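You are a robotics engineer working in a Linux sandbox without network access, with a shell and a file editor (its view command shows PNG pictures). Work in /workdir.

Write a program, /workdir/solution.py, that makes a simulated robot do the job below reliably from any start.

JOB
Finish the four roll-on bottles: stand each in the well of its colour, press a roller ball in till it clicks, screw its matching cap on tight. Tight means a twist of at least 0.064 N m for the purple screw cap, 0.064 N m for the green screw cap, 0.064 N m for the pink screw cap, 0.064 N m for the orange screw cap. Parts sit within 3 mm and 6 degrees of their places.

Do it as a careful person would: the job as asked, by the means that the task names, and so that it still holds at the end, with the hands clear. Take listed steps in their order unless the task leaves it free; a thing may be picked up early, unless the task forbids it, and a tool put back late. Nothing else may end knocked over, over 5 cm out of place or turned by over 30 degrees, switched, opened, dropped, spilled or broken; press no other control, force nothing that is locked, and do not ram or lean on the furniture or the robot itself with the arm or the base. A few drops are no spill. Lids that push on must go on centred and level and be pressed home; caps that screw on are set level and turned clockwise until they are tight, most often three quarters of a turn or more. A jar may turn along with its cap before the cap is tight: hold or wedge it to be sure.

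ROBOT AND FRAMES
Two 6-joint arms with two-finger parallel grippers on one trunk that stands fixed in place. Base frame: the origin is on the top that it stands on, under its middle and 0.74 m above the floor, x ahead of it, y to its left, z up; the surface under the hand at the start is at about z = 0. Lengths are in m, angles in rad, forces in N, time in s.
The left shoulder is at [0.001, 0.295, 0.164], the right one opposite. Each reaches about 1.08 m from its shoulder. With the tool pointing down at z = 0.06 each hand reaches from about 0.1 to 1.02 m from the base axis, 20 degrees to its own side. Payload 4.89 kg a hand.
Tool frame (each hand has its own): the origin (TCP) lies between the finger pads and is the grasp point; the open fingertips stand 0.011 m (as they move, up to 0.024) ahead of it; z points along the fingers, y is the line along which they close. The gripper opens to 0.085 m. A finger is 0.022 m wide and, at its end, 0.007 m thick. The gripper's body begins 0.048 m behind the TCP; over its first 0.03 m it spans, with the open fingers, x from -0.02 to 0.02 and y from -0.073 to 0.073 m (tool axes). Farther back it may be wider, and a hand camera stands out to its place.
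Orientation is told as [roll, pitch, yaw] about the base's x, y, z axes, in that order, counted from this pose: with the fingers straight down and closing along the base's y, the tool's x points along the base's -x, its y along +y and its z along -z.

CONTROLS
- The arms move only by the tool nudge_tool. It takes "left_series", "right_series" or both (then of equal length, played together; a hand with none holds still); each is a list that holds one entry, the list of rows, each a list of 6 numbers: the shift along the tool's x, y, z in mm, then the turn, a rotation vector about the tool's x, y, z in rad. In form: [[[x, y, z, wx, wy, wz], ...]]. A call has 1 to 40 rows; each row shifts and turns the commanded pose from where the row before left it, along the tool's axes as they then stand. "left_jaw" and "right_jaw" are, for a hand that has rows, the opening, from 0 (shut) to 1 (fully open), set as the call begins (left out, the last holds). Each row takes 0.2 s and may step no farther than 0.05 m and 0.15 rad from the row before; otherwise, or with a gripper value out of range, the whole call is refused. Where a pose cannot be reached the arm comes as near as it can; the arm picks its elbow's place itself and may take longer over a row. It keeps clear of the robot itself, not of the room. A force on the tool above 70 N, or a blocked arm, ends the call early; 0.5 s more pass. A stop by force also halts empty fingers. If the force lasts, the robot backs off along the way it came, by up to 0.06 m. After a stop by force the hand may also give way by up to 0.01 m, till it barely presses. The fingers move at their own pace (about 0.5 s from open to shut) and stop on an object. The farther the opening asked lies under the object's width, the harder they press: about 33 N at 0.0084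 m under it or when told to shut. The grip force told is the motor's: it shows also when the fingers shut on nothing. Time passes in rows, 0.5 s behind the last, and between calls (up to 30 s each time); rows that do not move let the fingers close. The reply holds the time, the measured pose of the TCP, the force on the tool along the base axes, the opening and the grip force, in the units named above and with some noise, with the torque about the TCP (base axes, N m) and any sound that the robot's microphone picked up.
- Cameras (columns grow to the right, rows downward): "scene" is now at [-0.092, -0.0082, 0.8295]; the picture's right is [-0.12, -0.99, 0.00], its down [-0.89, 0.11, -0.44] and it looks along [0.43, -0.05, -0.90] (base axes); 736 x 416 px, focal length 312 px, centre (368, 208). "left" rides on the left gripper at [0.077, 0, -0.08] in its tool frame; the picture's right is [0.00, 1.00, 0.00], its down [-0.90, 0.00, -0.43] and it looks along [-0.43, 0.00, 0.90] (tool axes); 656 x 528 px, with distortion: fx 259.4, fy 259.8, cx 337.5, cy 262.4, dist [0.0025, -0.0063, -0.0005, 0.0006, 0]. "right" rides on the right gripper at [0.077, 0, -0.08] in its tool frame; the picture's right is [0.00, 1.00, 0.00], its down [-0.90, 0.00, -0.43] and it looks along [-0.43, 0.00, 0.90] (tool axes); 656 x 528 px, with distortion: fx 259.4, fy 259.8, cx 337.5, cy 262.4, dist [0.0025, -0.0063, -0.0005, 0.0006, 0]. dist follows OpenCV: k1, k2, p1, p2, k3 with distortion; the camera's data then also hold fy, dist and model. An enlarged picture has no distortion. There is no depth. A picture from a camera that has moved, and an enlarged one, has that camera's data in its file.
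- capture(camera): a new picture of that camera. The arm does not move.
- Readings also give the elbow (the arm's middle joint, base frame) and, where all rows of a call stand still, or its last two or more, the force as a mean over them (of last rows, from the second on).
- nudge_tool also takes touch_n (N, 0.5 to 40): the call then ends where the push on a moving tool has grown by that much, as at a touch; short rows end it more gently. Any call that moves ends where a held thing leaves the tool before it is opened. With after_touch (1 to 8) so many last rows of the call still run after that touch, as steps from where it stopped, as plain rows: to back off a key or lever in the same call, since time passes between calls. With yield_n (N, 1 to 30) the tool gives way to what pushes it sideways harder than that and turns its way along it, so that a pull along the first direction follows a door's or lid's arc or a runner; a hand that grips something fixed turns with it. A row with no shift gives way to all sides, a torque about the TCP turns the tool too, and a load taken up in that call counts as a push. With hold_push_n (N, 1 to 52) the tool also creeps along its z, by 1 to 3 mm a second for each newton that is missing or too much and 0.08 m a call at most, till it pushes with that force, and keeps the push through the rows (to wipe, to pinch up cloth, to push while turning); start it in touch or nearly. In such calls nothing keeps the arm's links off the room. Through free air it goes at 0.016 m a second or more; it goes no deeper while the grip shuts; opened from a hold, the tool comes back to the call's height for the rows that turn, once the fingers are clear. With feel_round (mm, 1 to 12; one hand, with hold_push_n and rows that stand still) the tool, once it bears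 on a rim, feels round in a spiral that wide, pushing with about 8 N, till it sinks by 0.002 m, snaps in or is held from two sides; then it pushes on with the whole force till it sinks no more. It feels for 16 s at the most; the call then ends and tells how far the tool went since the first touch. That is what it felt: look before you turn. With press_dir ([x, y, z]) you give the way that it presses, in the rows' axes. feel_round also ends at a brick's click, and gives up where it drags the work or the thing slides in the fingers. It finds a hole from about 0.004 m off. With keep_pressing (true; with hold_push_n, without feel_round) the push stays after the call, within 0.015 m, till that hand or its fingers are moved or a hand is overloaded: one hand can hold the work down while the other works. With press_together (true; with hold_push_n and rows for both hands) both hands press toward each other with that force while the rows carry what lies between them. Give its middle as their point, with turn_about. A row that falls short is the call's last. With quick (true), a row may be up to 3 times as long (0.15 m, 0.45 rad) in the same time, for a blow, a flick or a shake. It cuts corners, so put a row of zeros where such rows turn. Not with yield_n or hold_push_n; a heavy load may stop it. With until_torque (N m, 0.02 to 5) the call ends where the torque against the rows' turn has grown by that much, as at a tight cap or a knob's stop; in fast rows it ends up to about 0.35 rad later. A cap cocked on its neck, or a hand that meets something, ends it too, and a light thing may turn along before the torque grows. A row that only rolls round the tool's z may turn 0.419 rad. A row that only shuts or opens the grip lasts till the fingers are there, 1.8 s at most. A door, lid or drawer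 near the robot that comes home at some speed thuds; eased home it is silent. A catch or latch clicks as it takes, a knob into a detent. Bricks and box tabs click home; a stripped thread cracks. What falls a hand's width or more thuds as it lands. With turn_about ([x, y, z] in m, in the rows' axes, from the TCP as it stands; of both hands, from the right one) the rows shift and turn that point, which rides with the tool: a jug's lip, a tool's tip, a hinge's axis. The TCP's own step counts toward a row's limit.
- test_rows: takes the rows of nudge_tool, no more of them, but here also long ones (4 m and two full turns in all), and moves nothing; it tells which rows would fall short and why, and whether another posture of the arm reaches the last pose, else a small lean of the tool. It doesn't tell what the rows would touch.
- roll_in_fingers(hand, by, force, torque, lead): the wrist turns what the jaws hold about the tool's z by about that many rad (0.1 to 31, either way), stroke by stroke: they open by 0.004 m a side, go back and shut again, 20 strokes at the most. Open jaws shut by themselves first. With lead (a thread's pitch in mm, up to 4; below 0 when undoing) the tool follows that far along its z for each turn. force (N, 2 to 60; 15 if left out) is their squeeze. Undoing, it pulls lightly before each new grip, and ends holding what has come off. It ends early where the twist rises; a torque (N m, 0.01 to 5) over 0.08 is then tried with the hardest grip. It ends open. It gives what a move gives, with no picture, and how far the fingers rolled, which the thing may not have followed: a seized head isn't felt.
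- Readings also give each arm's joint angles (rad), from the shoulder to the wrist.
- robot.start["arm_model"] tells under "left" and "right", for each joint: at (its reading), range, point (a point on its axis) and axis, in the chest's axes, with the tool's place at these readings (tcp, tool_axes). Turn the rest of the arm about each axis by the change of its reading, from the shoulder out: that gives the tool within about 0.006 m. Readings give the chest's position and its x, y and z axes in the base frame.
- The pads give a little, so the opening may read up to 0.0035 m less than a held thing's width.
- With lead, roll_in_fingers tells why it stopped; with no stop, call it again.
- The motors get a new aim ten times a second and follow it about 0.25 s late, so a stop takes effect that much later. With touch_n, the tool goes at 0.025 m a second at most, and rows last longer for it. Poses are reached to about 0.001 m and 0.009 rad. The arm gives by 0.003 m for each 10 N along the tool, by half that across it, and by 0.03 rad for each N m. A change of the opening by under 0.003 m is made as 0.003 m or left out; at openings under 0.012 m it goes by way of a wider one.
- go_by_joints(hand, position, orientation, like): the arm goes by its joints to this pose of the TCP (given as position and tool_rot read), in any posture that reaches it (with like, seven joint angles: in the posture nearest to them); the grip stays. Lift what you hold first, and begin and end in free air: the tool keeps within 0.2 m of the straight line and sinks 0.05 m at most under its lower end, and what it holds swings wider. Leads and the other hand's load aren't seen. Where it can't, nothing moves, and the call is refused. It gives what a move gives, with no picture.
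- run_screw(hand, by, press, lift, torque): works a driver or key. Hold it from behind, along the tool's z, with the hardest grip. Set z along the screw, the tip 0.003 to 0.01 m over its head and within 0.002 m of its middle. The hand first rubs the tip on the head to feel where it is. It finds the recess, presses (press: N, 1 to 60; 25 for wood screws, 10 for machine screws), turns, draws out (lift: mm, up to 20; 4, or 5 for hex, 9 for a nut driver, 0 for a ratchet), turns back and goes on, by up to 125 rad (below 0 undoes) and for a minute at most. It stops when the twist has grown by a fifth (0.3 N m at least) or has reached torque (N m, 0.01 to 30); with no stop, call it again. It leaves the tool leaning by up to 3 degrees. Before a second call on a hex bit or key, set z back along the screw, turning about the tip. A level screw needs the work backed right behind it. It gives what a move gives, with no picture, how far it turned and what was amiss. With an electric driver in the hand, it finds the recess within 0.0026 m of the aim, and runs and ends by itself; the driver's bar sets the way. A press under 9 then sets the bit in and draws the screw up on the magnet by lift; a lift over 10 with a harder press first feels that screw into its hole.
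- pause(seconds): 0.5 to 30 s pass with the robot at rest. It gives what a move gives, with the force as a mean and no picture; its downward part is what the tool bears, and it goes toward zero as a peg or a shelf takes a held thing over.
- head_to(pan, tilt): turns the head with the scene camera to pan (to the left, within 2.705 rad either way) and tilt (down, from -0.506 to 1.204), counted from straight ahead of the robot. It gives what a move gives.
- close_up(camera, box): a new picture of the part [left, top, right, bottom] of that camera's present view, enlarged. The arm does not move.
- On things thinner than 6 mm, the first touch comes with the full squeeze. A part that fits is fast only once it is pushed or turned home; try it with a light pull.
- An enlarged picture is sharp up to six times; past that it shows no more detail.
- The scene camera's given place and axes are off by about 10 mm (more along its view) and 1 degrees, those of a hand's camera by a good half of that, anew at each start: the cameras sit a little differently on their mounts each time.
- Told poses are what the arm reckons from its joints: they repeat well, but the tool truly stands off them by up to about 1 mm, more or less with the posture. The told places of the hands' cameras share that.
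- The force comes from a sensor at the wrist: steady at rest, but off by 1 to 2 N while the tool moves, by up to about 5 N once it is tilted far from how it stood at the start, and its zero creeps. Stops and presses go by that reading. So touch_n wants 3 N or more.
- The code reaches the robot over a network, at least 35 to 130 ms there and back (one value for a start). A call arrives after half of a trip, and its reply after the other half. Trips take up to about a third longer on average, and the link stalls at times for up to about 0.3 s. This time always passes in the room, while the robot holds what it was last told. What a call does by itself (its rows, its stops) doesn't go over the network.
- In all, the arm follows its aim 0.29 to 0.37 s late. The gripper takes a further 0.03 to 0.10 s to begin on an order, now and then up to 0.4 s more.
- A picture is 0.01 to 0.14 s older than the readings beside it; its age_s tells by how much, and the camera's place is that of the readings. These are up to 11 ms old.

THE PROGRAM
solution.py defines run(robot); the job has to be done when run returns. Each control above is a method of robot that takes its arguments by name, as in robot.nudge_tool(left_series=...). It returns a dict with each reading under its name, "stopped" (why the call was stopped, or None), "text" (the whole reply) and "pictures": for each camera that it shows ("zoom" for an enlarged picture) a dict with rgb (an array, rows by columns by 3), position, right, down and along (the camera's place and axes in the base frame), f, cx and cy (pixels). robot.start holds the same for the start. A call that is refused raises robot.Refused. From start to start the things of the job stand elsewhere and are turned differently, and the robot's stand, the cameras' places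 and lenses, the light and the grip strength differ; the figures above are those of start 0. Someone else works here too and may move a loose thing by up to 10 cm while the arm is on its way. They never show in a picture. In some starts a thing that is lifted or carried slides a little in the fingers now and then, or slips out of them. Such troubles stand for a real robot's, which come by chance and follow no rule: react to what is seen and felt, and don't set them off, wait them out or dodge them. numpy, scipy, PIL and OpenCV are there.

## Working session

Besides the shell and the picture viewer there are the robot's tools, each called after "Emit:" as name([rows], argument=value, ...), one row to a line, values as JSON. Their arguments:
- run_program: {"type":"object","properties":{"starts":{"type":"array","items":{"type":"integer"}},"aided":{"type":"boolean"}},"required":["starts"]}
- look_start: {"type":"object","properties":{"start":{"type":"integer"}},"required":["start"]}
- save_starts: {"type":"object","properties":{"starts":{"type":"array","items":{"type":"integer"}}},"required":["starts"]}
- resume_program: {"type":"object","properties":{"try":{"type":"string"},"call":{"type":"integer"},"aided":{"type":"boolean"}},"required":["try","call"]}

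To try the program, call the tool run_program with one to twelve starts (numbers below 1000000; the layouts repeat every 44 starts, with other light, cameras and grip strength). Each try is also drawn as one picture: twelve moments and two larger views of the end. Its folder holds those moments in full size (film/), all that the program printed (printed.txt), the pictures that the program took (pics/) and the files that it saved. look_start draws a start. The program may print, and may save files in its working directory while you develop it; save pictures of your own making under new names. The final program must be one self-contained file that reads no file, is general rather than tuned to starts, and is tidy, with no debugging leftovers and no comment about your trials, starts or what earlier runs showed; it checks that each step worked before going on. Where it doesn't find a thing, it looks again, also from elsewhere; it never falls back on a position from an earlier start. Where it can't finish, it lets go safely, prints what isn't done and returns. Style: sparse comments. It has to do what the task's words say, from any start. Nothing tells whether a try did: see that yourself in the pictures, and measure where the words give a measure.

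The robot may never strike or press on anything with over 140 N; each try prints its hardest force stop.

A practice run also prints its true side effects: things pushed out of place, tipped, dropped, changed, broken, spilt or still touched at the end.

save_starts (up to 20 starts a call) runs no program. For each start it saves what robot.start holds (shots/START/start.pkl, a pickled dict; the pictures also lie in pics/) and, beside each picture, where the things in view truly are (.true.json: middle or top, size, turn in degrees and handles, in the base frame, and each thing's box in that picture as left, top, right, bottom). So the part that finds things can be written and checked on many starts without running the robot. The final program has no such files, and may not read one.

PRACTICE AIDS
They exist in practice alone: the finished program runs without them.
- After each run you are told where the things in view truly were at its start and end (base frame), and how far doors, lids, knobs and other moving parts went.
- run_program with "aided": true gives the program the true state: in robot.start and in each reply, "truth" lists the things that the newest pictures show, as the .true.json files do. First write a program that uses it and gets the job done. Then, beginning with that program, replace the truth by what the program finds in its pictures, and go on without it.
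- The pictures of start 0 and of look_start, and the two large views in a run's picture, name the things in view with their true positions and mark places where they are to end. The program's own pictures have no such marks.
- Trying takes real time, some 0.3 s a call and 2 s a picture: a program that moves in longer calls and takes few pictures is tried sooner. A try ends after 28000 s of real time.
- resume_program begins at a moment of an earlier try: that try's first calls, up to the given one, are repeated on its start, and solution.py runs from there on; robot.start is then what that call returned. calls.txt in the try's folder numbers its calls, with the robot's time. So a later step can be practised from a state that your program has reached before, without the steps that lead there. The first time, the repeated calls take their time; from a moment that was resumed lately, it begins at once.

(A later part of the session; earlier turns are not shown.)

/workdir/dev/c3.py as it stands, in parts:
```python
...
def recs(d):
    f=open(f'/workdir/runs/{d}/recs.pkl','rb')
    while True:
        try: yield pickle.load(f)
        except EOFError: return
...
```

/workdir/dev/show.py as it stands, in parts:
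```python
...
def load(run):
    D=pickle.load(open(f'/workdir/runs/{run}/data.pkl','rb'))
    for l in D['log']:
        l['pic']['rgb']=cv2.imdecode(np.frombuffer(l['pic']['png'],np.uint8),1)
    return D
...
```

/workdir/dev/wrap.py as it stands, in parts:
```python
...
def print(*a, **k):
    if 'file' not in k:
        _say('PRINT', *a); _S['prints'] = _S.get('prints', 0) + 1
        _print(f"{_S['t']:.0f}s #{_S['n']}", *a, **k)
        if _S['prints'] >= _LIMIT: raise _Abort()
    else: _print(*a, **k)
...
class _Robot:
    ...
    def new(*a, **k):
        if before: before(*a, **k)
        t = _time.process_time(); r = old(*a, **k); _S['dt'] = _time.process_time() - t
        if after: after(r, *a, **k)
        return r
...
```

```bash
cd /workdir && cat dev/simall.sh && cat dev/sim.py | head -120 && (nohup dev/simall.sh 44 204 > dev/simall.out 2>&1 &)
```

```text
#!/bin/bash
# usage: simall.sh from to
export OMP_NUM_THREADS=1 OPENBLAS_NUM_THREADS=1; m=$(( ($1+$2)/2 )); cd /workdir
(python3 dev/sim.py $1 $m > /tmp/sa.txt 2>&1 & python3 dev/sim.py $m $2 > /tmp/sb.txt 2>&1; wait)
cat /tmp/sa.txt /tmp/sb.txt | sed "s/'//g" | awk '$2!="ok" || $6+0>2 || $8+0>3 || $12>3 || $15 ~ /\[/' | cut -c1-260; cat /tmp/sa.txt /tmp/sb.txt | grep -c " ok "
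# planning-only simulation of the whole job with ideal perception
import sys, time, pickle, json; sys.path.insert(0,'/workdir/dev')
from clean import *
import clean
from layouts import things as true_things
cv2.setNumThreads(1)
IDX={'lav':0,'pur':0,'min':1,'gre':1,'ros':2,'pin':2,'ora':3}
class Fake:
    class Refused(Exception): pass
class Sim(Job):
    def __init__(s, start, site, leaflet, world, verbose=False):
        r=Fake(); r.start=start; super().__init__(r); s.reading=dict(start)
        s.true_site, s.true_leaflet, s.world, s.log, s.verbose = site, leaflet, world, [], verbose
        s.count=dict(put=0,noway=0,short=0,rows=0); s.least=1
    def measured(s,hand): return s.commanded[hand] if hasattr(s,'commanded') else Arms.measured(s,hand)
    def width(s,hand): return (s.grip_width if s.load[hand] or s.opening[hand]==0 else s.opening[hand]) if hasattr(s,'load') else 0.085
    def follow(s,hand,poses,opening=None,**o):
        if opening is not None: s.opening[hand]=opening
        s.commanded[hand]=poses[-1]; s.count['rows']+=len(poses); s.heard+='snap'
    def is_in_reach(s,hand,route):
        ok=clearance(hand,joints_at(hand,route),hand_spheres(0.024),arm_obstacles(OTHER[hand],s.joints(OTHER[hand]))).min()>-0.001
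        s.count['short']+=not ok; return ok
    def descend(s,hand,goal,force): s.commanded[hand]=goal.moved(0.0075*UP); return True
    def find_block(s): s.site=s.true_site
    def measure_block(s,hand):
        facing, side = s.site.yaw + np.pi / 2, SIDE[hand]; middle = s.site.to_world([0, LABEL_Y, BLOCK_TOP])
        for distance in (0.25,0.29,0.33):
            n=sum(s.take_view(hand, middle, facing + side * yaw * np.array([1, 0.7, 0.4]), (distance, distance + 0.05), (0.15, 0.0), -side * aside, 0.035) for yaw, aside in ((0, 0.45), (-1.1, 0.3), (0, -0.4), (1.0, -0.3)))
            if n>=3: s.block[hand]=s.site; return
        raise Trouble('calibration views')
    def measure_leaflet(s): s.leaflet=s.true_leaflet
    def search(s,keys):
        for k in keys:
            if k not in s.things: s.things[k]=s.world[k]
        if len(keys)>1: s.things.update({k:t for k,t in s.world.items() if k[0]=='ball'})
    def scan(s,*a): pass
    def check(s,hand,thing):
        if thing.attitude=='lying': thing.pose=Pose(thing.pose.p,turn('z',np.arctan2(thing.pose.R[1,2],thing.pose.R[0,2]))@turn('y',np.pi/2))
        return thing
    def see_bottle(s,hand,index): s.things['bottle',index]=Thing('bottle',index,s.seat_pose(hand,'bottle',index)); return True
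    def run_down(s,hand,start,length):
        s.least=min(s.least,length/10); s.regrip(hand,start,0.0); s.roll(hand,length*np.random.rand(),0.25); return True
    def put_down(s,hand,purpose):
        s.count['put']+=1; key=s.load[hand].key; s.per[key]=s.per.get(key,0)+1
        super().put_down(hand,purpose)
        if s.verbose: sys.stdout.write(f"{key} {purpose} {hand} -> {s.things[key].attitude} {s.site.to_local(s.things[key].pose.p).round(3)}\n")
    def go(s,*a,**k):
        try: return super().go(*a,**k)
        except NoWay:
            s.count['noway']+=1; h=a[0]
            if s.verbose:
                q=joints_at(h,[s.commanded[h],a[1]])
                sys.stdout.write(f"  noway {h} {s.load[h] and s.load[h].key} from {s.commanded[h].p.round(2)} to {a[1].p.round(2)} gaps {clearance(h,q,s.spheres(h),s.obstacles(h)).round(3)} other {clearance(h,q,s.spheres(h),s.obstacles(h,other_arm=True)).round(3)} q {q.round(1).tolist()} oq {s.joints(OTHER[h]).round(1)}\n")
            raise
def scenario(seed):
    n=seed%44; rng=np.random.default_rng(seed); T=true_things(n)
    start=pickle.load(open(f'/workdir/shots/{n}/start.pkl','rb'))
    b=[t for t in T if 'board' in t['name'] or 'block' in t['name']]; l=[t for t in T if 'leaflet' in t['name']]
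    if b: b=b[0]; site=flat_pose(*b['centre'][:2],0,np.radians(b['yaw']))@flat_pose(0,-0.02*('board' in b['name']),0,0)
    else: site=next(block_from_labels(p,find_labels(p)) for p in map(as_picture,start['pictures'].values()) if find_labels(p))
    leaflet=flat_pose(*l[0]['centre'][:2],0,np.radians(l[0]['yaw']))@flat_pose(0,-0.0965,0,0) if l else site@flat_pose(rng.uniform(-0.08,0.08),0.19,0,0)
    world={('ball',i):Thing('ball',i,site@flat_pose(*p,0)) for i,p in enumerate(SOCKETS)}
    for t in T:
        kind='bottle' if 'oil b' in t['name'] else 'cap' if 'screw' in t['name'] else None
        if kind: world[kind,IDX[t['name'][:3]]]=Thing(kind,IDX[t['name'][:3]],Pose(np.array(t['centre']),turn('z',np.radians(t['yaw']+rng.choice([-90,90])+(seed>=44)*rng.normal(0,4)))@turn('y',round(t['tilt']/90)*np.pi/2)))
    def scatter(key,centre,radius,tilt):
        for _ in range(500):
            p=centre+np.r_[rng.uniform(-radius,radius,2),0]; x,y,_=site.to_local(p)
            p[2]=(BOARD_TOP if abs(x)<0.35 and abs(y-0.02)<0.135 else 0)+HALF[key[0]][0 if tilt==1 else 2]
            t=Thing(*key,Pose(p,turn('z',rng.uniform(0,6.28))@turn('y',tilt*np.pi/2)))
            pts=p+np.outer(np.linspace(-1,1,7)*(HALF[key[0]][2]-HALF[key[0]][0]*0.5),t.pose.R[:,2])
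            if distances(pts,fixed_obstacles(site,leaflet)[1+(p[2]-HALF[key[0]][0 if tilt==1 else 2]>0.005):]+[column(h) for h in SIDE]+[thing_box(o) for k,o in world.items() if k!=key]).min()>HALF[key[0]][0]+0.003: world[key]=t; return
    for key in product(('bottle','cap'),range(4)):
        if key not in world: scatter(key,site.to_world([-0.22 if key[0]=='bottle' else 0.22,0,0]),0.1,0 if key[0]=='bottle' else 1)
    if seed>=44:
        keys=list(world)
        for k in rng.choice(12,3,replace=False):
            key=keys[k]; scatter(key,world[key].pose.p,0.085,rng.choice([0,1,1,2] if key[0]=='cap' else [0,1]))
    return start,site,leaflet,world
def one(seed,verbose=False):
    t=time.time(); sc=scenario(seed); j=Sim(*sc,verbose); j.per={}; out=[]
    clean.print=lambda *a: out.append(a[0])
    try: j.run()
    except Trouble as e: out.append(str(e))
    left=[(k,j.world[k].attitude,j.site.to_local(j.world[k].pose.p).round(3).tolist()) for k in j.world if k not in j.fitted and j.is_due(k)]
    return f"{seed} {'FAIL' if left else 'ok'} {left or ''} {j.count} maxput {max(j.per.values(),default=0)} stroke {j.least*10:.1f} {out[:3] or ''} {time.time()-t:.0f}s"
if __name__=='__main__':
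    a=[int(x) for x in sys.argv[1:]]
    for seed in (range(*a) if len(a)>1 else a): sys.stdout.write(one(seed,len(a)==1)+'\n'); sys.stdout.flush()
```

Emit:
run_program(starts=[21,23,24,26,27,28,29,30,31,32,77,38], aided=true)

```text
start 21: the program ran to its end; ended at 613 s after 415 calls; force stops 0; side effects: none; picture: runs/027_start21/film.png
truly, at the start (base frame, m): lavender oil bottle middle [0.217, 0.342, 0.048], turned -179.0 degrees; mint oil bottle middle [0.339, 0.359, 0.048], turned 93.0 degrees; rose oil bottle middle [0.148, 0.022, 0.048], turned 174.0 degrees; orange oil bottle middle [0.34, 0.12, 0.048], turned -180.0 degrees; roller ball middle [0.361, -0.14, 0.031], turned -83.0 degrees; purple screw cap middle [0.268, -0.271, 0.024], turned -176.0 degrees; roller ball middle [0.366, -0.185, 0.031], turned -83.0 degrees; green screw cap middle [0.129, -0.038, 0.012], turned -167.0 degrees; roller ball middle [0.371, -0.23, 0.031], turned -83.0 degrees; pink screw cap middle [0.41, -0.261, 0.024], turned -125.0 degrees; roller ball middle [0.376, -0.275, 0.031], turned -83.0 degrees; orange screw cap middle [0.238, -0.232, 0.024], turned 38.0 degrees; roll-on bottle leaflet middle [0.525, 0.048, 0.133], turned -83.0 degrees
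truly, at the end (base frame, m): lavender oil bottle middle [0.243, 0.099, 0.06], turned -176.0 degrees; mint oil bottle middle [0.249, 0.044, 0.06], turned 94.0 degrees; rose oil bottle middle [0.255, -0.012, 0.06], turned -176.0 degrees; orange oil bottle middle [0.262, -0.068, 0.06], turned -176.0 degrees; purple screw cap middle [0.243, 0.099, 0.098], turned -179.0 degrees; green screw cap middle [0.249, 0.044, 0.098], turned 40.0 degrees; pink screw cap middle [0.255, -0.012, 0.098], turned -74.0 degrees; roller ball middle [0.262, -0.068, 0.098], turned -50.0 degrees; orange screw cap middle [0.262, -0.068, 0.098], turned -6.0 degrees; capping block middle [0.252, 0.016, 0.03], turned -83.0 degrees; grey work board middle [0.272, 0.018, 0.014], turned -83.0 degrees; roll-on bottle leaflet middle [0.525, 0.048, 0.133], turned -83.0 degrees
t 613.3 calls 415 real 1412

start 23: the program ran to its end; ended at 681 s after 490 calls; force stops 0; side effects: none; picture: runs/027_start23/film.png
truly, at the start (base frame, m): lavender oil bottle middle [0.241, -0.066, 0.048], turned -73.0 degrees; mint oil bottle middle [0.176, 0.128, 0.048], turned -56.0 degrees; rose oil bottle middle [0.225, 0.303, 0.048], turned -38.0 degrees; orange oil bottle middle [0.21, 0.086, 0.048], turned 84.0 degrees; roller ball middle [0.411, -0.131, 0.031], turned -82.0 degrees; purple screw cap middle [0.397, -0.004, 0.024], turned 174.0 degrees; roller ball middle [0.417, -0.175, 0.031], turned -82.0 degrees; green screw cap middle [0.404, 0.13, 0.024], turned -177.0 degrees; roller ball middle [0.424, -0.22, 0.031], turned -82.0 degrees; roller ball middle [0.43, -0.264, 0.031], turned -82.0 degrees; orange screw cap middle [0.436, -0.088, 0.024], turned -160.0 degrees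; roll-on bottle leaflet middle [0.592, -0.012, 0.133], turned -79.0 degrees; grey work board middle [0.319, 0.026, 0.014], turned -82.0 degrees; capping block middle [0.299, 0.023, 0.03], turned -82.0 degrees
truly, at the end (base frame, m): lavender oil bottle middle [0.288, 0.106, 0.06], turned -85.0 degrees; mint oil bottle middle [0.295, 0.05, 0.06], turned -85.0 degrees; rose oil bottle middle [0.303, -0.005, 0.06], turned 5.0 degrees; orange oil bottle middle [0.311, -0.061, 0.06], turned 95.0 degrees; roller ball middle [0.288, 0.106, 0.098], turned -47.0 degrees; purple screw cap middle [0.288, 0.106, 0.098], turned 112.0 degrees; roller ball middle [0.295, 0.05, 0.098], turned -47.0 degrees; green screw cap middle [0.295, 0.05, 0.098], turned -143.0 degrees; roller ball middle [0.303, -0.005, 0.098], turned -47.0 degrees; pink screw cap middle [0.303, -0.005, 0.098], turned -128.0 degrees; roller ball middle [0.311, -0.061, 0.098], turned -63.0 degrees; orange screw cap middle [0.311, -0.061, 0.098], turned 137.0 degrees; capping block middle [0.299, 0.023, 0.03], turned -82.0 degrees; grey work board middle [0.319, 0.026, 0.014], turned -82.0 degrees; roll-on bottle leaflet middle [0.592, -0.012, 0.133], turned -79.0 degrees
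154s #139 orange bottle: it did not go into its seat
t 680.9 calls 490 real 1533

start 24: the program ran to its end; ended at 670 s after 457 calls; force stops 0; side effects: none; picture: runs/027_start24/film.png
truly, at the start (base frame, m): lavender oil bottle middle [0.358, 0.06, 0.048], turned -129.0 degrees; mint oil bottle middle [0.114, 0.157, 0.048], turned 5.0 degrees; rose oil bottle middle [0.351, -0.035, 0.048], turned 38.0 degrees; orange oil bottle middle [0.395, -0.153, 0.048], turned -124.0 degrees; roller ball middle [0.406, -0.244, 0.031], turned -77.0 degrees; purple screw cap middle [0.21, -0.419, 0.016], turned -144.0 degrees; roller ball middle [0.416, -0.287, 0.031], turned -77.0 degrees; green screw cap middle [0.257, -0.353, 0.024], turned -167.0 degrees; roller ball middle [0.427, -0.331, 0.031], turned -77.0 degrees; pink screw cap middle [0.362, -0.462, 0.012], turned -92.0 degrees; roller ball middle [0.437, -0.375, 0.031], turned -77.0 degrees; orange screw cap middle [0.385, -0.332, 0.024], turned 119.0 degrees; roll-on bottle leaflet middle [0.552, -0.044, 0.133], turned -79.0 degrees; capping block middle [0.281, -0.101, 0.03], turned -77.0 degrees; grey work board middle [0.3, -0.096, 0.014], turned -77.0 degrees
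truly, at the end (base frame, m): lavender oil bottle middle [0.262, -0.019, 0.06], turned -170.0 degrees; mint oil bottle middle [0.275, -0.074, 0.06], turned 10.0 degrees; rose oil bottle middle [0.287, -0.128, 0.06], turned 10.0 degrees; orange oil bottle middle [0.3, -0.183, 0.06], turned -170.0 degrees; roller ball middle [0.262, -0.019, 0.098], turned -67.0 degrees; purple screw cap middle [0.262, -0.019, 0.098], turned -24.0 degrees; roller ball middle [0.275, -0.074, 0.098], turned -66.0 degrees; green screw cap middle [0.275, -0.074, 0.098], turned -74.0 degrees; roller ball middle [0.287, -0.128, 0.098], turned -66.0 degrees; pink screw cap middle [0.287, -0.128, 0.098], turned 36.0 degrees; roller ball middle [0.3, -0.183, 0.098], turned -68.0 degrees; orange screw cap middle [0.3, -0.183, 0.098], turned -81.0 degrees; capping block middle [0.281, -0.101, 0.03], turned -77.0 degrees; grey work board middle [0.3, -0.096, 0.014], turned -77.0 degrees; roll-on bottle leaflet middle [0.552, -0.044, 0.133], turned -79.0 degrees
266s #213 purple cap: stopped in row 4 (left hand): the held thing left the tool; the commanded pose is now the measured one
603s #415 orange cap: it slipped in the fingers
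t 670.3 calls 457 real 1502

start 26: the program ran to its end; ended at 614 s after 397 calls; force stops 0; side effects: none; picture: runs/027_start26/film.png
truly, at the start (base frame, m): lavender oil bottle middle [0.339, 0.384, 0.048], turned -130.0 degrees; mint oil bottle middle [0.212, 0.114, 0.048], turned -40.0 degrees; rose oil bottle middle [0.376, 0.186, 0.048], turned 85.0 degrees; orange oil bottle middle [0.268, 0.198, 0.048], turned 84.0 degrees; roller ball middle [0.421, -0.121, 0.031], turned -80.0 degrees; purple screw cap middle [0.237, -0.055, 0.024], turned -154.0 degrees; roller ball middle [0.429, -0.165, 0.031], turned -80.0 degrees; green screw cap middle [0.375, 0.026, 0.024], turned -150.0 degrees; roller ball middle [0.437, -0.209, 0.031], turned -80.0 degrees; pink screw cap middle [0.399, 0.14, 0.024], turned -50.0 degrees; roller ball middle [0.444, -0.254, 0.031], turned -80.0 degrees; orange screw cap middle [0.506, -0.259, 0.024], turned -124.0 degrees; roll-on bottle leaflet middle [0.594, 0.088, 0.133], turned -81.0 degrees; capping block middle [0.303, 0.029, 0.03], turned -80.0 degrees; grey work board middle [0.323, 0.032, 0.014], turned -80.0 degrees
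truly, at the end (base frame, m): lavender oil bottle middle [0.289, 0.111, 0.06], turned -173.0 degrees; mint oil bottle middle [0.299, 0.056, 0.06], turned -83.0 degrees; rose oil bottle middle [0.308, 0.001, 0.06], turned 7.0 degrees; orange oil bottle middle [0.318, -0.054, 0.06], turned 8.0 degrees; roller ball middle [0.289, 0.111, 0.098], turned -43.0 degrees; purple screw cap middle [0.289, 0.111, 0.098], turned -33.0 degrees; green screw cap middle [0.299, 0.056, 0.098], turned 168.0 degrees; pink screw cap middle [0.308, 0.001, 0.098], turned 35.0 degrees; roller ball middle [0.318, -0.054, 0.098], turned -60.0 degrees; orange screw cap middle [0.318, -0.054, 0.098], turned 31.0 degrees; capping block middle [0.303, 0.028, 0.03], turned -80.0 degrees; grey work board middle [0.323, 0.032, 0.014], turned -80.0 degrees; roll-on bottle leaflet middle [0.594, 0.088, 0.133], turned -81.0 degrees
t 613.7 calls 397 real 1408

start 27: the program ran to its end; ended at 682 s after 464 calls; force stops 0; side effects: none; picture: runs/027_start27/film.png
truly, at the start (base frame, m): lavender oil bottle middle [0.317, -0.063, 0.048], turned -11.0 degrees; mint oil bottle middle [0.391, 0.037, 0.048], turned -112.0 degrees; rose oil bottle middle [0.489, 0.28, 0.013], turned -106.0 degrees; orange oil bottle middle [0.148, 0.096, 0.048], turned 23.0 degrees; roller ball middle [0.315, -0.136, 0.031], turned -98.0 degrees; purple screw cap middle [0.143, -0.08, 0.024], turned 178.0 degrees; roller ball middle [0.309, -0.181, 0.031], turned -98.0 degrees; green screw cap middle [0.389, -0.021, 0.024], turned -140.0 degrees; roller ball middle [0.303, -0.225, 0.031], turned -98.0 degrees; pink screw cap middle [0.356, -0.117, 0.024], turned -2.0 degrees;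 roller ball middle [0.297, -0.27, 0.031], turned -98.0 degrees; orange screw cap middle [0.232, -0.182, 0.024], turned -16.0 degrees; roll-on bottle leaflet middle [0.538, -0.002, 0.133], turned -98.0 degrees; capping block middle [0.248, 0.042, 0.03], turned -98.0 degrees; grey work board middle [0.268, 0.039, 0.014], turned -98.0 degrees
truly, at the end (base frame, m): lavender oil bottle middle [0.26, 0.125, 0.06], turned -11.0 degrees; mint oil bottle middle [0.252, 0.07, 0.06], turned -101.0 degrees; rose oil bottle middle [0.245, 0.014, 0.06], turned -11.0 degrees; orange oil bottle middle [0.237, -0.041, 0.06], turned -10.0 degrees; roller ball middle [0.26, 0.125, 0.098], turned -49.0 degrees; purple screw cap middle [0.26, 0.125, 0.098], turned -108.0 degrees; roller ball middle [0.252, 0.07, 0.098], turned -49.0 degrees; green screw cap middle [0.252, 0.07, 0.098], turned -134.0 degrees; pink screw cap middle [0.245, 0.014, 0.098], turned -93.0 degrees; roller ball middle [0.237, -0.041, 0.098], turned -78.0 degrees; orange screw cap middle [0.237, -0.041, 0.098], turned 23.0 degrees; capping block middle [0.249, 0.042, 0.03], turned -98.0 degrees; grey work board middle [0.268, 0.039, 0.014], turned -98.0 degrees; roll-on bottle leaflet middle [0.538, -0.002, 0.133], turned -98.0 degrees
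566s #396 orange cap: there is no room to set it down
t 681.9 calls 464 real 1572

start 28: the program ran to its end; ended at 667 s after 459 calls; force stops 0; side effects: none; picture: runs/027_start28/film.png
truly, at the start (base frame, m): lavender oil bottle middle [0.11, -0.022, 0.013], turned -98.0 degrees; mint oil bottle middle [0.186, 0.263, 0.048], turned 91.0 degrees; rose oil bottle middle [0.362, 0.399, 0.048], turned -146.0 degrees; orange oil bottle middle [0.271, 0.22, 0.048], turned 44.0 degrees; roller ball middle [0.398, -0.119, 0.031], turned -80.0 degrees; purple screw cap middle [0.366, -0.062, 0.024], turned 169.0 degrees; roller ball middle [0.406, -0.163, 0.031], turned -80.0 degrees; green screw cap middle [0.199, 0.069, 0.024], turned -82.0 degrees; roller ball middle [0.413, -0.208, 0.031], turned -80.0 degrees; pink screw cap middle [0.338, -0.158, 0.024], turned 171.0 degrees; roller ball middle [0.421, -0.252, 0.031], turned -80.0 degrees; orange screw cap middle [0.086, -0.193, 0.012], turned -178.0 degrees; roll-on bottle leaflet middle [0.573, 0.016, 0.133], turned -83.0 degrees; capping block middle [0.281, 0.031, 0.03], turned -80.0 degrees; grey work board middle [0.301, 0.034, 0.014], turned -80.0 degrees
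truly, at the end (base frame, m): lavender oil bottle middle [0.267, 0.114, 0.06], turned 7.0 degrees; mint oil bottle middle [0.276, 0.059, 0.06], turned 97.0 degrees; rose oil bottle middle [0.286, 0.004, 0.06], turned -173.0 degrees; orange oil bottle middle [0.295, -0.052, 0.06], turned 7.0 degrees; roller ball middle [0.267, 0.114, 0.098], turned -73.0 degrees; purple screw cap middle [0.267, 0.114, 0.098], turned -174.0 degrees; roller ball middle [0.276, 0.059, 0.098], turned -73.0 degrees; green screw cap middle [0.276, 0.059, 0.098], turned -16.0 degrees; pink screw cap middle [0.286, 0.004, 0.098], turned 173.0 degrees; roller ball middle [0.295, -0.052, 0.098], turned -74.0 degrees; orange screw cap middle [0.295, -0.052, 0.098], turned 176.0 degrees; capping block middle [0.281, 0.031, 0.03], turned -80.0 degrees; grey work board middle [0.301, 0.035, 0.014], turned -80.0 degrees; roll-on bottle leaflet middle [0.573, 0.016, 0.133], turned -83.0 degrees
t 666.5 calls 459 real 1520

start 29: the program ran to its end; ended at 635 s after 433 calls; force stops 0; side effects: none; picture: runs/027_start29/film.png
truly, at the start (base frame, m): lavender oil bottle middle [0.239, -0.074, 0.048], turned 128.0 degrees; mint oil bottle middle [0.322, 0.238, 0.048], turned -58.0 degrees; rose oil bottle middle [0.151, 0.169, 0.048], turned 144.0 degrees; orange oil bottle middle [0.373, 0.126, 0.048], turned -29.0 degrees; roller ball middle [0.427, -0.164, 0.031], turned -78.0 degrees; purple screw cap middle [0.236, -0.353, 0.016], turned -135.0 degrees; roller ball middle [0.436, -0.208, 0.031], turned -78.0 degrees; green screw cap middle [0.419, -0.309, 0.024], turned 95.0 degrees; roller ball middle [0.445, -0.252, 0.031], turned -78.0 degrees; pink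 screw cap middle [0.144, -0.044, 0.012], turned 24.0 degrees; roller ball middle [0.455, -0.296, 0.031], turned -78.0 degrees; orange screw cap middle [0.4, -0.023, 0.024], turned 116.0 degrees; roll-on bottle leaflet middle [0.604, -0.052, 0.133], turned -79.0 degrees; capping block middle [0.304, -0.019, 0.03], turned -78.0 degrees; grey work board middle [0.324, -0.015, 0.014], turned -78.0 degrees
truly, at the end (base frame, m): lavender oil bottle middle [0.287, 0.063, 0.06], turned 99.0 degrees; mint oil bottle middle [0.299, 0.008, 0.06], turned -81.0 degrees; rose oil bottle middle [0.31, -0.046, 0.06], turned 99.0 degrees; orange oil bottle middle [0.322, -0.101, 0.06], turned -81.0 degrees; roller ball middle [0.287, 0.063, 0.098], turned -39.0 degrees; purple screw cap middle [0.287, 0.063, 0.098], turned -34.0 degrees; roller ball middle [0.299, 0.008, 0.098], turned -42.0 degrees; green screw cap middle [0.299, 0.008, 0.098], turned 74.0 degrees; roller ball middle [0.31, -0.046, 0.098], turned -39.0 degrees; pink screw cap middle [0.31, -0.046, 0.098], turned 13.0 degrees; roller ball middle [0.322, -0.101, 0.098], turned -129.0 degrees; orange screw cap middle [0.322, -0.101, 0.098], turned 34.0 degrees; capping block middle [0.304, -0.019, 0.03], turned -78.0 degrees; grey work board middle [0.324, -0.015, 0.014], turned -78.0 degrees; roll-on bottle leaflet middle [0.604, -0.052, 0.133], turned -79.0 degrees
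t 635.2 calls 433 real 1417

start 30: the program ran to its end; ended at 687 s after 469 calls; force stops 0; side effects: none; picture: runs/027_start30/film.png
truly, at the start (base frame, m): lavender oil bottle middle [0.062, 0.224, 0.013], turned 177.0 degrees; mint oil bottle middle [0.141, 0.293, 0.048], turned -58.0 degrees; rose oil bottle middle [0.186, 0.303, 0.048], turned 96.0 degrees; orange oil bottle middle [0.063, 0.129, 0.013], turned 122.0 degrees; roller ball middle [0.342, -0.181, 0.031], turned -88.0 degrees; purple screw cap middle [0.362, -0.36, 0.024], turned 175.0 degrees; roller ball middle [0.343, -0.226, 0.031], turned -88.0 degrees; green screw cap middle [0.238, -0.419, 0.012], turned 86.0 degrees; roller ball middle [0.345, -0.271, 0.031], turned -88.0 degrees; pink screw cap middle [0.255, -0.248, 0.024], turned -142.0 degrees; roller ball middle [0.346, -0.316, 0.031], turned -88.0 degrees; orange screw cap middle [0.208, -0.259, 0.024], turned 176.0 degrees; roll-on bottle leaflet middle [0.52, 0.058, 0.133], turned -86.0 degrees; capping block middle [0.246, -0.017, 0.03], turned -88.0 degrees; grey work board middle [0.266, -0.016, 0.014], turned -88.0 degrees
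truly, at the end (base frame, m): lavender oil bottle middle [0.242, 0.067, 0.06], turned 2.0 degrees; mint oil bottle middle [0.245, 0.011, 0.06], turned -1.0 degrees; rose oil bottle middle [0.247, -0.045, 0.06], turned 89.0 degrees; orange oil bottle middle [0.249, -0.101, 0.06], turned 89.0 degrees; roller ball middle [0.242, 0.067, 0.098], turned -56.0 degrees; purple screw cap middle [0.313, -0.653, 0.012], turned 84.0 degrees; green screw cap middle [0.245, 0.011, 0.098], turned -129.0 degrees; pink screw cap middle [0.247, -0.045, 0.098], turned -108.0 degrees; orange screw cap middle [0.249, -0.101, 0.098], turned 105.0 degrees
363s #279 purple cap: it is no longer where it was
369s #284 purple cap: neither hand can get at it
685s #465 purple cap: neither hand can get at it
687s #469 purple cap: neither hand can get at it
687s #469 Not done: the purple bottle does not have its cap on tight.
t 687.1 calls 469 real 1484

start 31: the program ran to its end; ended at 613 s after 409 calls; force stops 0; side effects: none; picture: runs/027_start31/film.png
truly, at the start (base frame, m): lavender oil bottle middle [0.494, 0.303, 0.048], turned -117.0 degrees; mint oil bottle middle [0.45, 0.122, 0.048], turned -160.0 degrees; rose oil bottle middle [0.486, 0.377, 0.048], turned 23.0 degrees; orange oil bottle middle [0.474, 0.073, 0.048], turned 55.0 degrees; roller ball middle [0.405, -0.123, 0.031], turned -96.0 degrees; purple screw cap middle [0.3, -0.205, 0.024], turned -83.0 degrees; roller ball middle [0.4, -0.168, 0.031], turned -96.0 degrees; green screw cap middle [0.322, -0.29, 0.024], turned -21.0 degrees; roller ball middle [0.396, -0.212, 0.031], turned -96.0 degrees; pink screw cap middle [0.439, -0.033, 0.024], turned 130.0 degrees; roller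 ball middle [0.391, -0.257, 0.031], turned -96.0 degrees; orange screw cap middle [0.225, -0.153, 0.024], turned 89.0 degrees; roll-on bottle leaflet middle [0.606, 0.047, 0.133], turned -95.0 degrees; capping block middle [0.332, 0.053, 0.03], turned -96.0 degrees
truly, at the end (base frame, m): lavender oil bottle middle [0.34, 0.136, 0.06], turned -98.0 degrees; mint oil bottle middle [0.335, 0.081, 0.06], turned 171.0 degrees; rose oil bottle middle [0.329, 0.025, 0.06], turned -8.0 degrees; orange oil bottle middle [0.323, -0.031, 0.06], turned -8.0 degrees; roller ball middle [0.34, 0.136, 0.098], turned -44.0 degrees; purple screw cap middle [0.34, 0.136, 0.098], turned 159.0 degrees; roller ball middle [0.335, 0.081, 0.098], turned -44.0 degrees; green screw cap middle [0.335, 0.081, 0.098], turned -3.0 degrees; pink screw cap middle [0.329, 0.025, 0.098], turned -102.0 degrees; roller ball middle [0.323, -0.031, 0.098], turned -44.0 degrees; orange screw cap middle [0.323, -0.031, 0.098], turned 128.0 degrees; capping block middle [0.332, 0.053, 0.03], turned -96.0 degrees; grey work board middle [0.352, 0.051, 0.014], turned -96.0 degrees; roll-on bottle leaflet middle [0.606, 0.047, 0.133], turned -95.0 degrees
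t 613.1 calls 409 real 1401

start 32: the program ran to its end; ended at 663 s after 461 calls; force stops 0; side effects: none; picture: runs/027_start32/film.png
truly, at the start (base frame, m): lavender oil bottle middle [0.213, 0.274, 0.048], turned 17.0 degrees; mint oil bottle middle [0.424, 0.205, 0.048], turned -40.0 degrees; rose oil bottle middle [0.211, 0.361, 0.048], turned -4.0 degrees; orange oil bottle middle [0.131, 0.173, 0.013], turned 87.0 degrees; roller ball middle [0.422, -0.09, 0.031], turned -82.0 degrees; purple screw cap middle [0.209, -0.006, 0.024], turned -59.0 degrees; roller ball middle [0.428, -0.134, 0.031], turned -82.0 degrees; green screw cap middle [0.539, -0.168, 0.012], turned 44.0 degrees; roller ball middle [0.434, -0.179, 0.031], turned -82.0 degrees; pink screw cap middle [0.264, -0.176, 0.024], turned 18.0 degrees; roller ball middle [0.44, -0.223, 0.031], turned -82.0 degrees; orange screw cap middle [0.436, -0.016, 0.024], turned -69.0 degrees; roll-on bottle leaflet middle [0.596, 0.09, 0.133], turned -81.0 degrees; capping block middle [0.311, 0.064, 0.03], turned -82.0 degrees; grey work board middle [0.33, 0.067, 0.014], turned -82.0 degrees
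truly, at the end (base frame, m): lavender oil bottle middle [0.299, 0.147, 0.06], turned 5.0 degrees; mint oil bottle middle [0.307, 0.092, 0.06], turned -85.0 degrees; rose oil bottle middle [0.314, 0.037, 0.06], turned 5.0 degrees; orange oil bottle middle [0.322, -0.019, 0.06], turned 95.0 degrees; roller ball middle [0.299, 0.147, 0.098], turned -48.0 degrees; purple screw cap middle [0.299, 0.147, 0.098], turned 46.0 degrees; roller ball middle [0.307, 0.092, 0.098], turned -48.0 degrees; green screw cap middle [0.307, 0.092, 0.098], turned 13.0 degrees; roller ball middle [0.314, 0.037, 0.098], turned -47.0 degrees; pink screw cap middle [0.314, 0.037, 0.098], turned -20.0 degrees; roller ball middle [0.322, -0.019, 0.098], turned -48.0 degrees; orange screw cap middle [0.322, -0.019, 0.098], turned -166.0 degrees; capping block middle [0.311, 0.064, 0.03], turned -82.0 degrees; grey work board middle [0.33, 0.067, 0.014], turned -82.0 degrees; roll-on bottle leaflet middle [0.596, 0.09, 0.133], turned -81.0 degrees
90s #90 pink bottle: it is no longer where it was
t 663.2 calls 461 real 1506

start 77: the program ran to its end; ended at 666 s after 421 calls; force stops 0; side effects: none; picture: runs/027_start77/film.png
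truly, at the start (base frame, m): lavender oil bottle middle [0.344, 0.366, 0.048], turned 168.0 degrees; mint oil bottle middle [0.208, 0.299, 0.048], turned 8.0 degrees; rose oil bottle middle [0.285, -0.014, 0.048], turned -6.0 degrees; orange oil bottle middle [0.144, 0.28, 0.048], turned 103.0 degrees; roller ball middle [0.255, -0.133, 0.031], turned -102.0 degrees; purple screw cap middle [0.207, -0.13, 0.024], turned 160.0 degrees; roller ball middle [0.245, -0.177, 0.031], turned -102.0 degrees; green screw cap middle [-0.004, -0.282, 0.012], turned 155.0 degrees; roller ball middle [0.236, -0.221, 0.031], turned -102.0 degrees; pink screw cap middle [0.101, -0.056, 0.024], turned 174.0 degrees; roller ball middle [0.226, -0.265, 0.031], turned -102.0 degrees; orange screw cap middle [0.305, -0.162, 0.024], turned 112.0 degrees; roll-on bottle leaflet middle [0.478, -0.017, 0.133], turned -104.0 degrees; capping block middle [0.202, 0.049, 0.03], turned -102.0 degrees; grey work board middle [0.221, 0.045, 0.014], turned -102.0 degrees
truly, at the end (base frame, m): lavender oil bottle middle [0.219, 0.131, 0.06], turned 165.0 degrees; mint oil bottle middle [0.208, 0.077, 0.06], turned 75.0 degrees; rose oil bottle middle [0.196, 0.022, 0.06], turned -15.0 degrees; orange oil bottle middle [0.184, -0.033, 0.06], turned 75.0 degrees; roller ball middle [0.219, 0.131, 0.098], turned -116.0 degrees; purple screw cap middle [0.219, 0.131, 0.098], turned -95.0 degrees; roller ball middle [0.208, 0.077, 0.098], turned -56.0 degrees; green screw cap middle [0.208, 0.077, 0.098], turned -77.0 degrees; pink screw cap middle [0.196, 0.022, 0.098], turned -96.0 degrees; roller ball middle [0.184, -0.033, 0.098], turned -56.0 degrees; orange screw cap middle [0.184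, -0.033, 0.098], turned 35.0 degrees; capping block middle [0.202, 0.049, 0.03], turned -102.0 degrees; grey work board middle [0.221, 0.045, 0.014], turned -102.0 degrees; roll-on bottle leaflet middle [0.478, -0.017, 0.133], turned -104.0 degrees
t 666.3 calls 421 real 1501

start 38: the program ran to its end; ended at 826 s after 554 calls; force stops 0; side effects: none; picture: runs/027_start38/film.png
truly, at the start (base frame, m): mint oil bottle middle [0.254, 0.322, 0.048], turned 18.0 degrees; rose oil bottle middle [0.171, 0.183, 0.048], turned 6.0 degrees; orange oil bottle middle [0.088, 0.14, 0.013], turned -96.0 degrees; roller ball middle [0.313, -0.176, 0.031], turned -97.0 degrees; purple screw cap middle [0.328, -0.328, 0.024], turned 149.0 degrees; green screw cap middle [0.113, -0.199, 0.024], turned 62.0 degrees; pink screw cap middle [0.362, 0.081, 0.024], turned -79.0 degrees; orange screw cap middle [0.19, -0.308, 0.024], turned 66.0 degrees; roll-on bottle leaflet middle [0.529, -0.006, 0.133], turned -94.0 degrees; grey work board middle [0.265, -0.001, 0.014], turned -97.0 degrees; capping block middle [0.245, 0.002, 0.03], turned -97.0 degrees
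truly, at the end (base frame, m): lavender oil bottle middle [0.257, 0.085, 0.06], turned 170.0 degrees; mint oil bottle middle [0.249, 0.03, 0.06], turned -10.0 degrees; rose oil bottle middle [0.242, -0.026, 0.06], turned -10.0 degrees; orange oil bottle middle [0.235, -0.081, 0.06], turned 170.0 degrees; purple screw cap middle [0.257, 0.085, 0.098], turned -80.0 degrees; green screw cap middle [0.249, 0.03, 0.098], turned 73.0 degrees; pink screw cap middle [0.242, -0.026, 0.098], turned 87.0 degrees; roller ball middle [0.235, -0.081, 0.098], turned -108.0 degrees; orange screw cap middle [0.235, -0.081, 0.098], turned -168.0 degrees; capping block middle [0.246, 0.002, 0.03], turned -98.0 degrees; grey work board middle [0.265, -0.001, 0.014], turned -97.0 degrees; roll-on bottle leaflet middle [0.529, -0.006, 0.133], turned -94.0 degrees
t 825.8 calls 554 real 1824
```

```bash
cd /workdir; cat dev/simall.out; cat dev/lg.sh; W=170 dev/lg.sh 027_start30 340 375
```

```text
58 ok  {put: 7, noway: 0, short: 0, rows: 1113} maxput 4 stroke 5.4  16s
82 ok  {put: 10, noway: 0, short: 0, rows: 1413} maxput 4 stroke 5.3  15s
190 ok  {put: 13, noway: 0, short: 0, rows: 1381} maxput 4 stroke 5.4  15s
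192 FAIL [((cap, 3), upright, [0.008, -0.199, 0.016])] {put: 6, noway: 0, short: 0, rows: 1093} maxput 2 stroke 5.4 [orange cap: neither hand can get at it, orange cap: neither hand can get at it, orange cap: neither hand can get at it] 7s
159
#!/bin/bash
# usage: lg.sh run [from call] [to call]
awk -v a=${2:-0} -v b=${3:-99999} '{n=substr($2,2)+0} n>=a && n<=b' runs/$1/log.txt | grep -vE "see .* 0\.[0-6][0-9]* (err|no)|see None" | sed -E "s/np.float64//g; s/\(array//; s/ +/ /g; s/'//g" | cut -c1-${W:-200}
 476.8 #344 r 22 {until_torque: 0.12} [244.6 11.3 117.5] F [0.9, -0.1, -0.3] Tz -0.09 w 0.0231 [stopped in row 10 (right hand): the torque grew by the amount asked; the c
 478.4 #345 r 4 {} [244.5 11.1 117.4] F [0.2, 0.1, -0.1] Tz 0.01 w 0.0231 []
 479.9 #346 r 4 {} [244.6 11.2 117.5] F [0.5, 0.0, 0.0] Tz 0.13 w 0.0231 []
 481.5 #347 r 4 {} [244.6 11.3 117.4] F [0.3, -0.2, -0.2] Tz 0.13 w 0.0231 []
 483.1 #348 r 4 {} [244.6 11.3 117.4] F [1.1, -0.3, -0.2] Tz 0.36 w 0.0231 []
 485.8 #350 bring_home (cap, 2)
 485.8 #350 plan pink cap lying tip right cost 3.4 down -0.79 cpu 0.1
 488.4 #354 see (pink cap, lying) 0.92 err [ 0.2 0.5 -0. ] tilt 90
 488.4 #354 plan pink cap lying tip right cost 1.4 down -0.79 cpu 0.1
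 493.4 #357 r 11 {touch_n: 7} [ 247.1 -239.4 38.1] F [1.0, 0.4, -0.5] Tz -0.08 w 0.0316 []
 496.1 #359 put_down right tip
 505.3 #362 r 19 {touch_n: 4} [319.8 184.3 39.9] F [-1.2, -0.4, 3.6] Tz -0.12 w 0.0235 [stopped in row 17 (right hand): the force on the tool changed by as much as was as
 508.0 #364 plan pink cap upright seat right cost 0.4 down -1.0 cpu 0.1
 512.0 #368 see (pink cap, upright) 0.94 err [ 0.2 -0.4 -0.5] tilt 0
 512.0 #368 plan pink cap upright seat right cost -1.4 down -1.0 cpu 0.1
 517.2 #371 r 12 {touch_n: 7} [312.2 196.1 46.3] F [0.6, -0.3, 0.5] Tz 0.03 w 0.0408 []
 519.9 #373 screw_cap right
```

View /workdir/runs/027_start30/film.png

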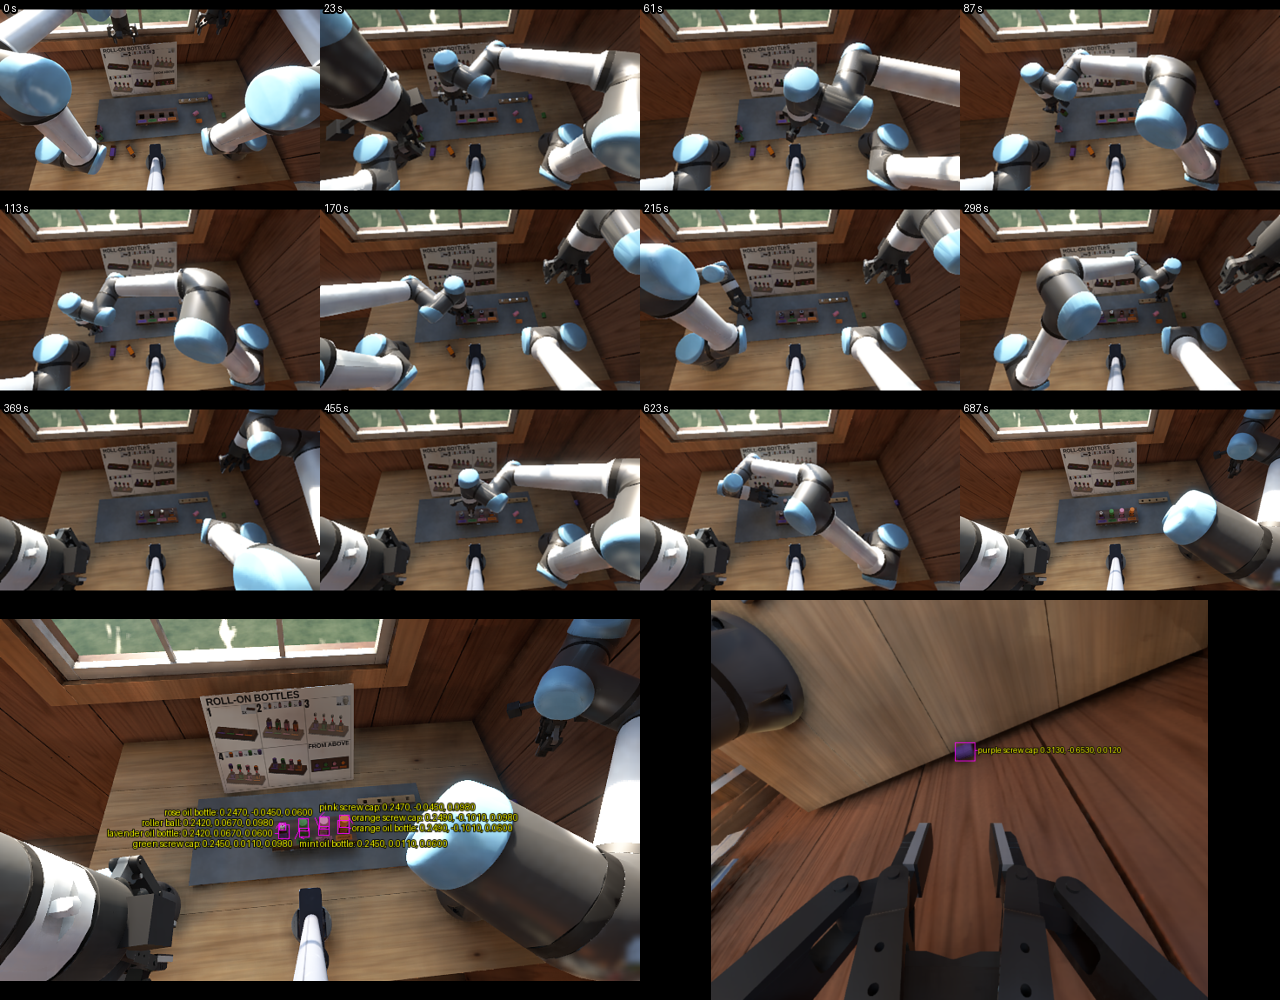

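```bash
cd /workdir && ls runs/027_start30/film; grep -n "purple cap" runs/027_start30/log.txt | cut -c1-160; python3 - <<'E'
from PIL import Image
import glob
fs=sorted(glob.glob('runs/027_start30/film/*'))[:6]
ims=[Image.open(f) for f in fs]; print(ims[0].size)
W,H=ims[0].size
out=Image.new('RGB',(1500,800))
for i,im in enumerate(ims):
    out.paste(im.crop((int(W*.55),int(H*.4),int(W*.9),int(H*.85))).resize((500,400),Image.LANCZOS),(i%3*500,i//3*400))
out.save('dev/m.png')
import pickle
f=open('runs/027_start30/recs.pkl','rb')
last=None
try:
    while 1:
        r=pickle.load(f)
        for t in r['truth']:
            if t['name'].startswith('purple screw'):
                if t['centre']!=last: print(r['n'],r['tag'],t['centre'],t['yaw'],t['tilt'])
                last=t['centre']
except EOFError: pass
E
head -60 runs/027_start30/calls.txt | cut -c1-80 | awk 'NR%4==0'
```

```text
00_0s.png
01_23s.png
02_61s.png
03_87s.png
04_113s.png
05_170s.png
06_215s.png
07_298s.png
08_369s.png
09_455s.png
10_623s.png
11_687s.png
18:  35.6 #38   see ('purple cap', 'lying') 0.45 err [-145.3  434.5   36. ] tilt 90
22:  35.6 #40   see ('purple cap', 'lying') 0.56 err [-153.9  432.7   36. ] tilt 90
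24:  35.6 #41   see ('purple cap', 'lying') 0.42 err [-149.3  434.    36. ] tilt 90
31:  45.2 #48   see ('purple cap', 'lying') 0.95 err [-0.3 -0.3  0. ] tilt 90
35:  45.2 #51   see ('purple cap', 'lying') 0.31 err [-104.6  112.5    0. ] tilt 90
37:  45.2 #52   see ('purple cap', 'lying') 0.51 err [-152.5  410.6   36. ] tilt 90
39:  45.2 #53   see ('purple cap', 'lying') 0.39 err [-149.8  410.8   36. ] tilt 90
48:  54.1 #61   see ('purple cap', 'lying') 0.32 err [-153.3  421.8   36. ] tilt 90
178: 340.9 #269   plan purple cap lying tip right cost 4.0 down -0.71 cpu 0.0
181: 363.2 #279   see ('purple cap', 'lying') 0.39 err [-59.6 403.6  12. ] tilt 91
183: 363.2 #279 PRINT purple cap: it is no longer where it was
187: 369.0 #283   see ('purple cap', 'lying') 0.91 err [-0.4  0.1  0. ] tilt 91
189: 369.0 #284   see ('purple cap', 'lying') 0.93 err [-0.5  0.2  0. ] tilt 91
197: 369.0 #284 PRINT purple cap: neither hand can get at it
231: 488.4 #354   see ('purple cap', 'lying') 0.35 err [-59.  403.6  12. ] tilt 91
238: 512.0 #368   see ('purple cap', 'upright') 0.35 err [  0.3 849.8  15.5] tilt 91
282: 684.9 #465   see ('purple cap', 'lying') 0.91 err [-0.7 -0.   0. ] tilt 91
291: 684.9 #465 PRINT purple cap: neither hand can get at it
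295: 687.1 #469   see ('purple cap', 'lying') 0.9 err [-0.5 -0.1  0. ] tilt 91
304: 687.1 #469 PRINT purple cap: neither hand can get at it
(640, 400)
13 cal [0.362, -0.36, 0.024] 175.0 90
94 wide [0.313, -0.653, 0.012] 84.0 91
4 2.8 s close_up
8 5.5 s test_rows
12 10.5 s nudge_tool
16 15.3 s test_rows
20 20.4 s nudge_tool
24 23.1 s close_up
28 26.4 s test_rows
32 33.2 s close_up
36 35.9 s close_up
40 38.9 s close_up
44 42.1 s close_up
48 45.5 s close_up
52 48.9 s close_up
56 51.5 s test_rows
60 55.1 s close_up
```

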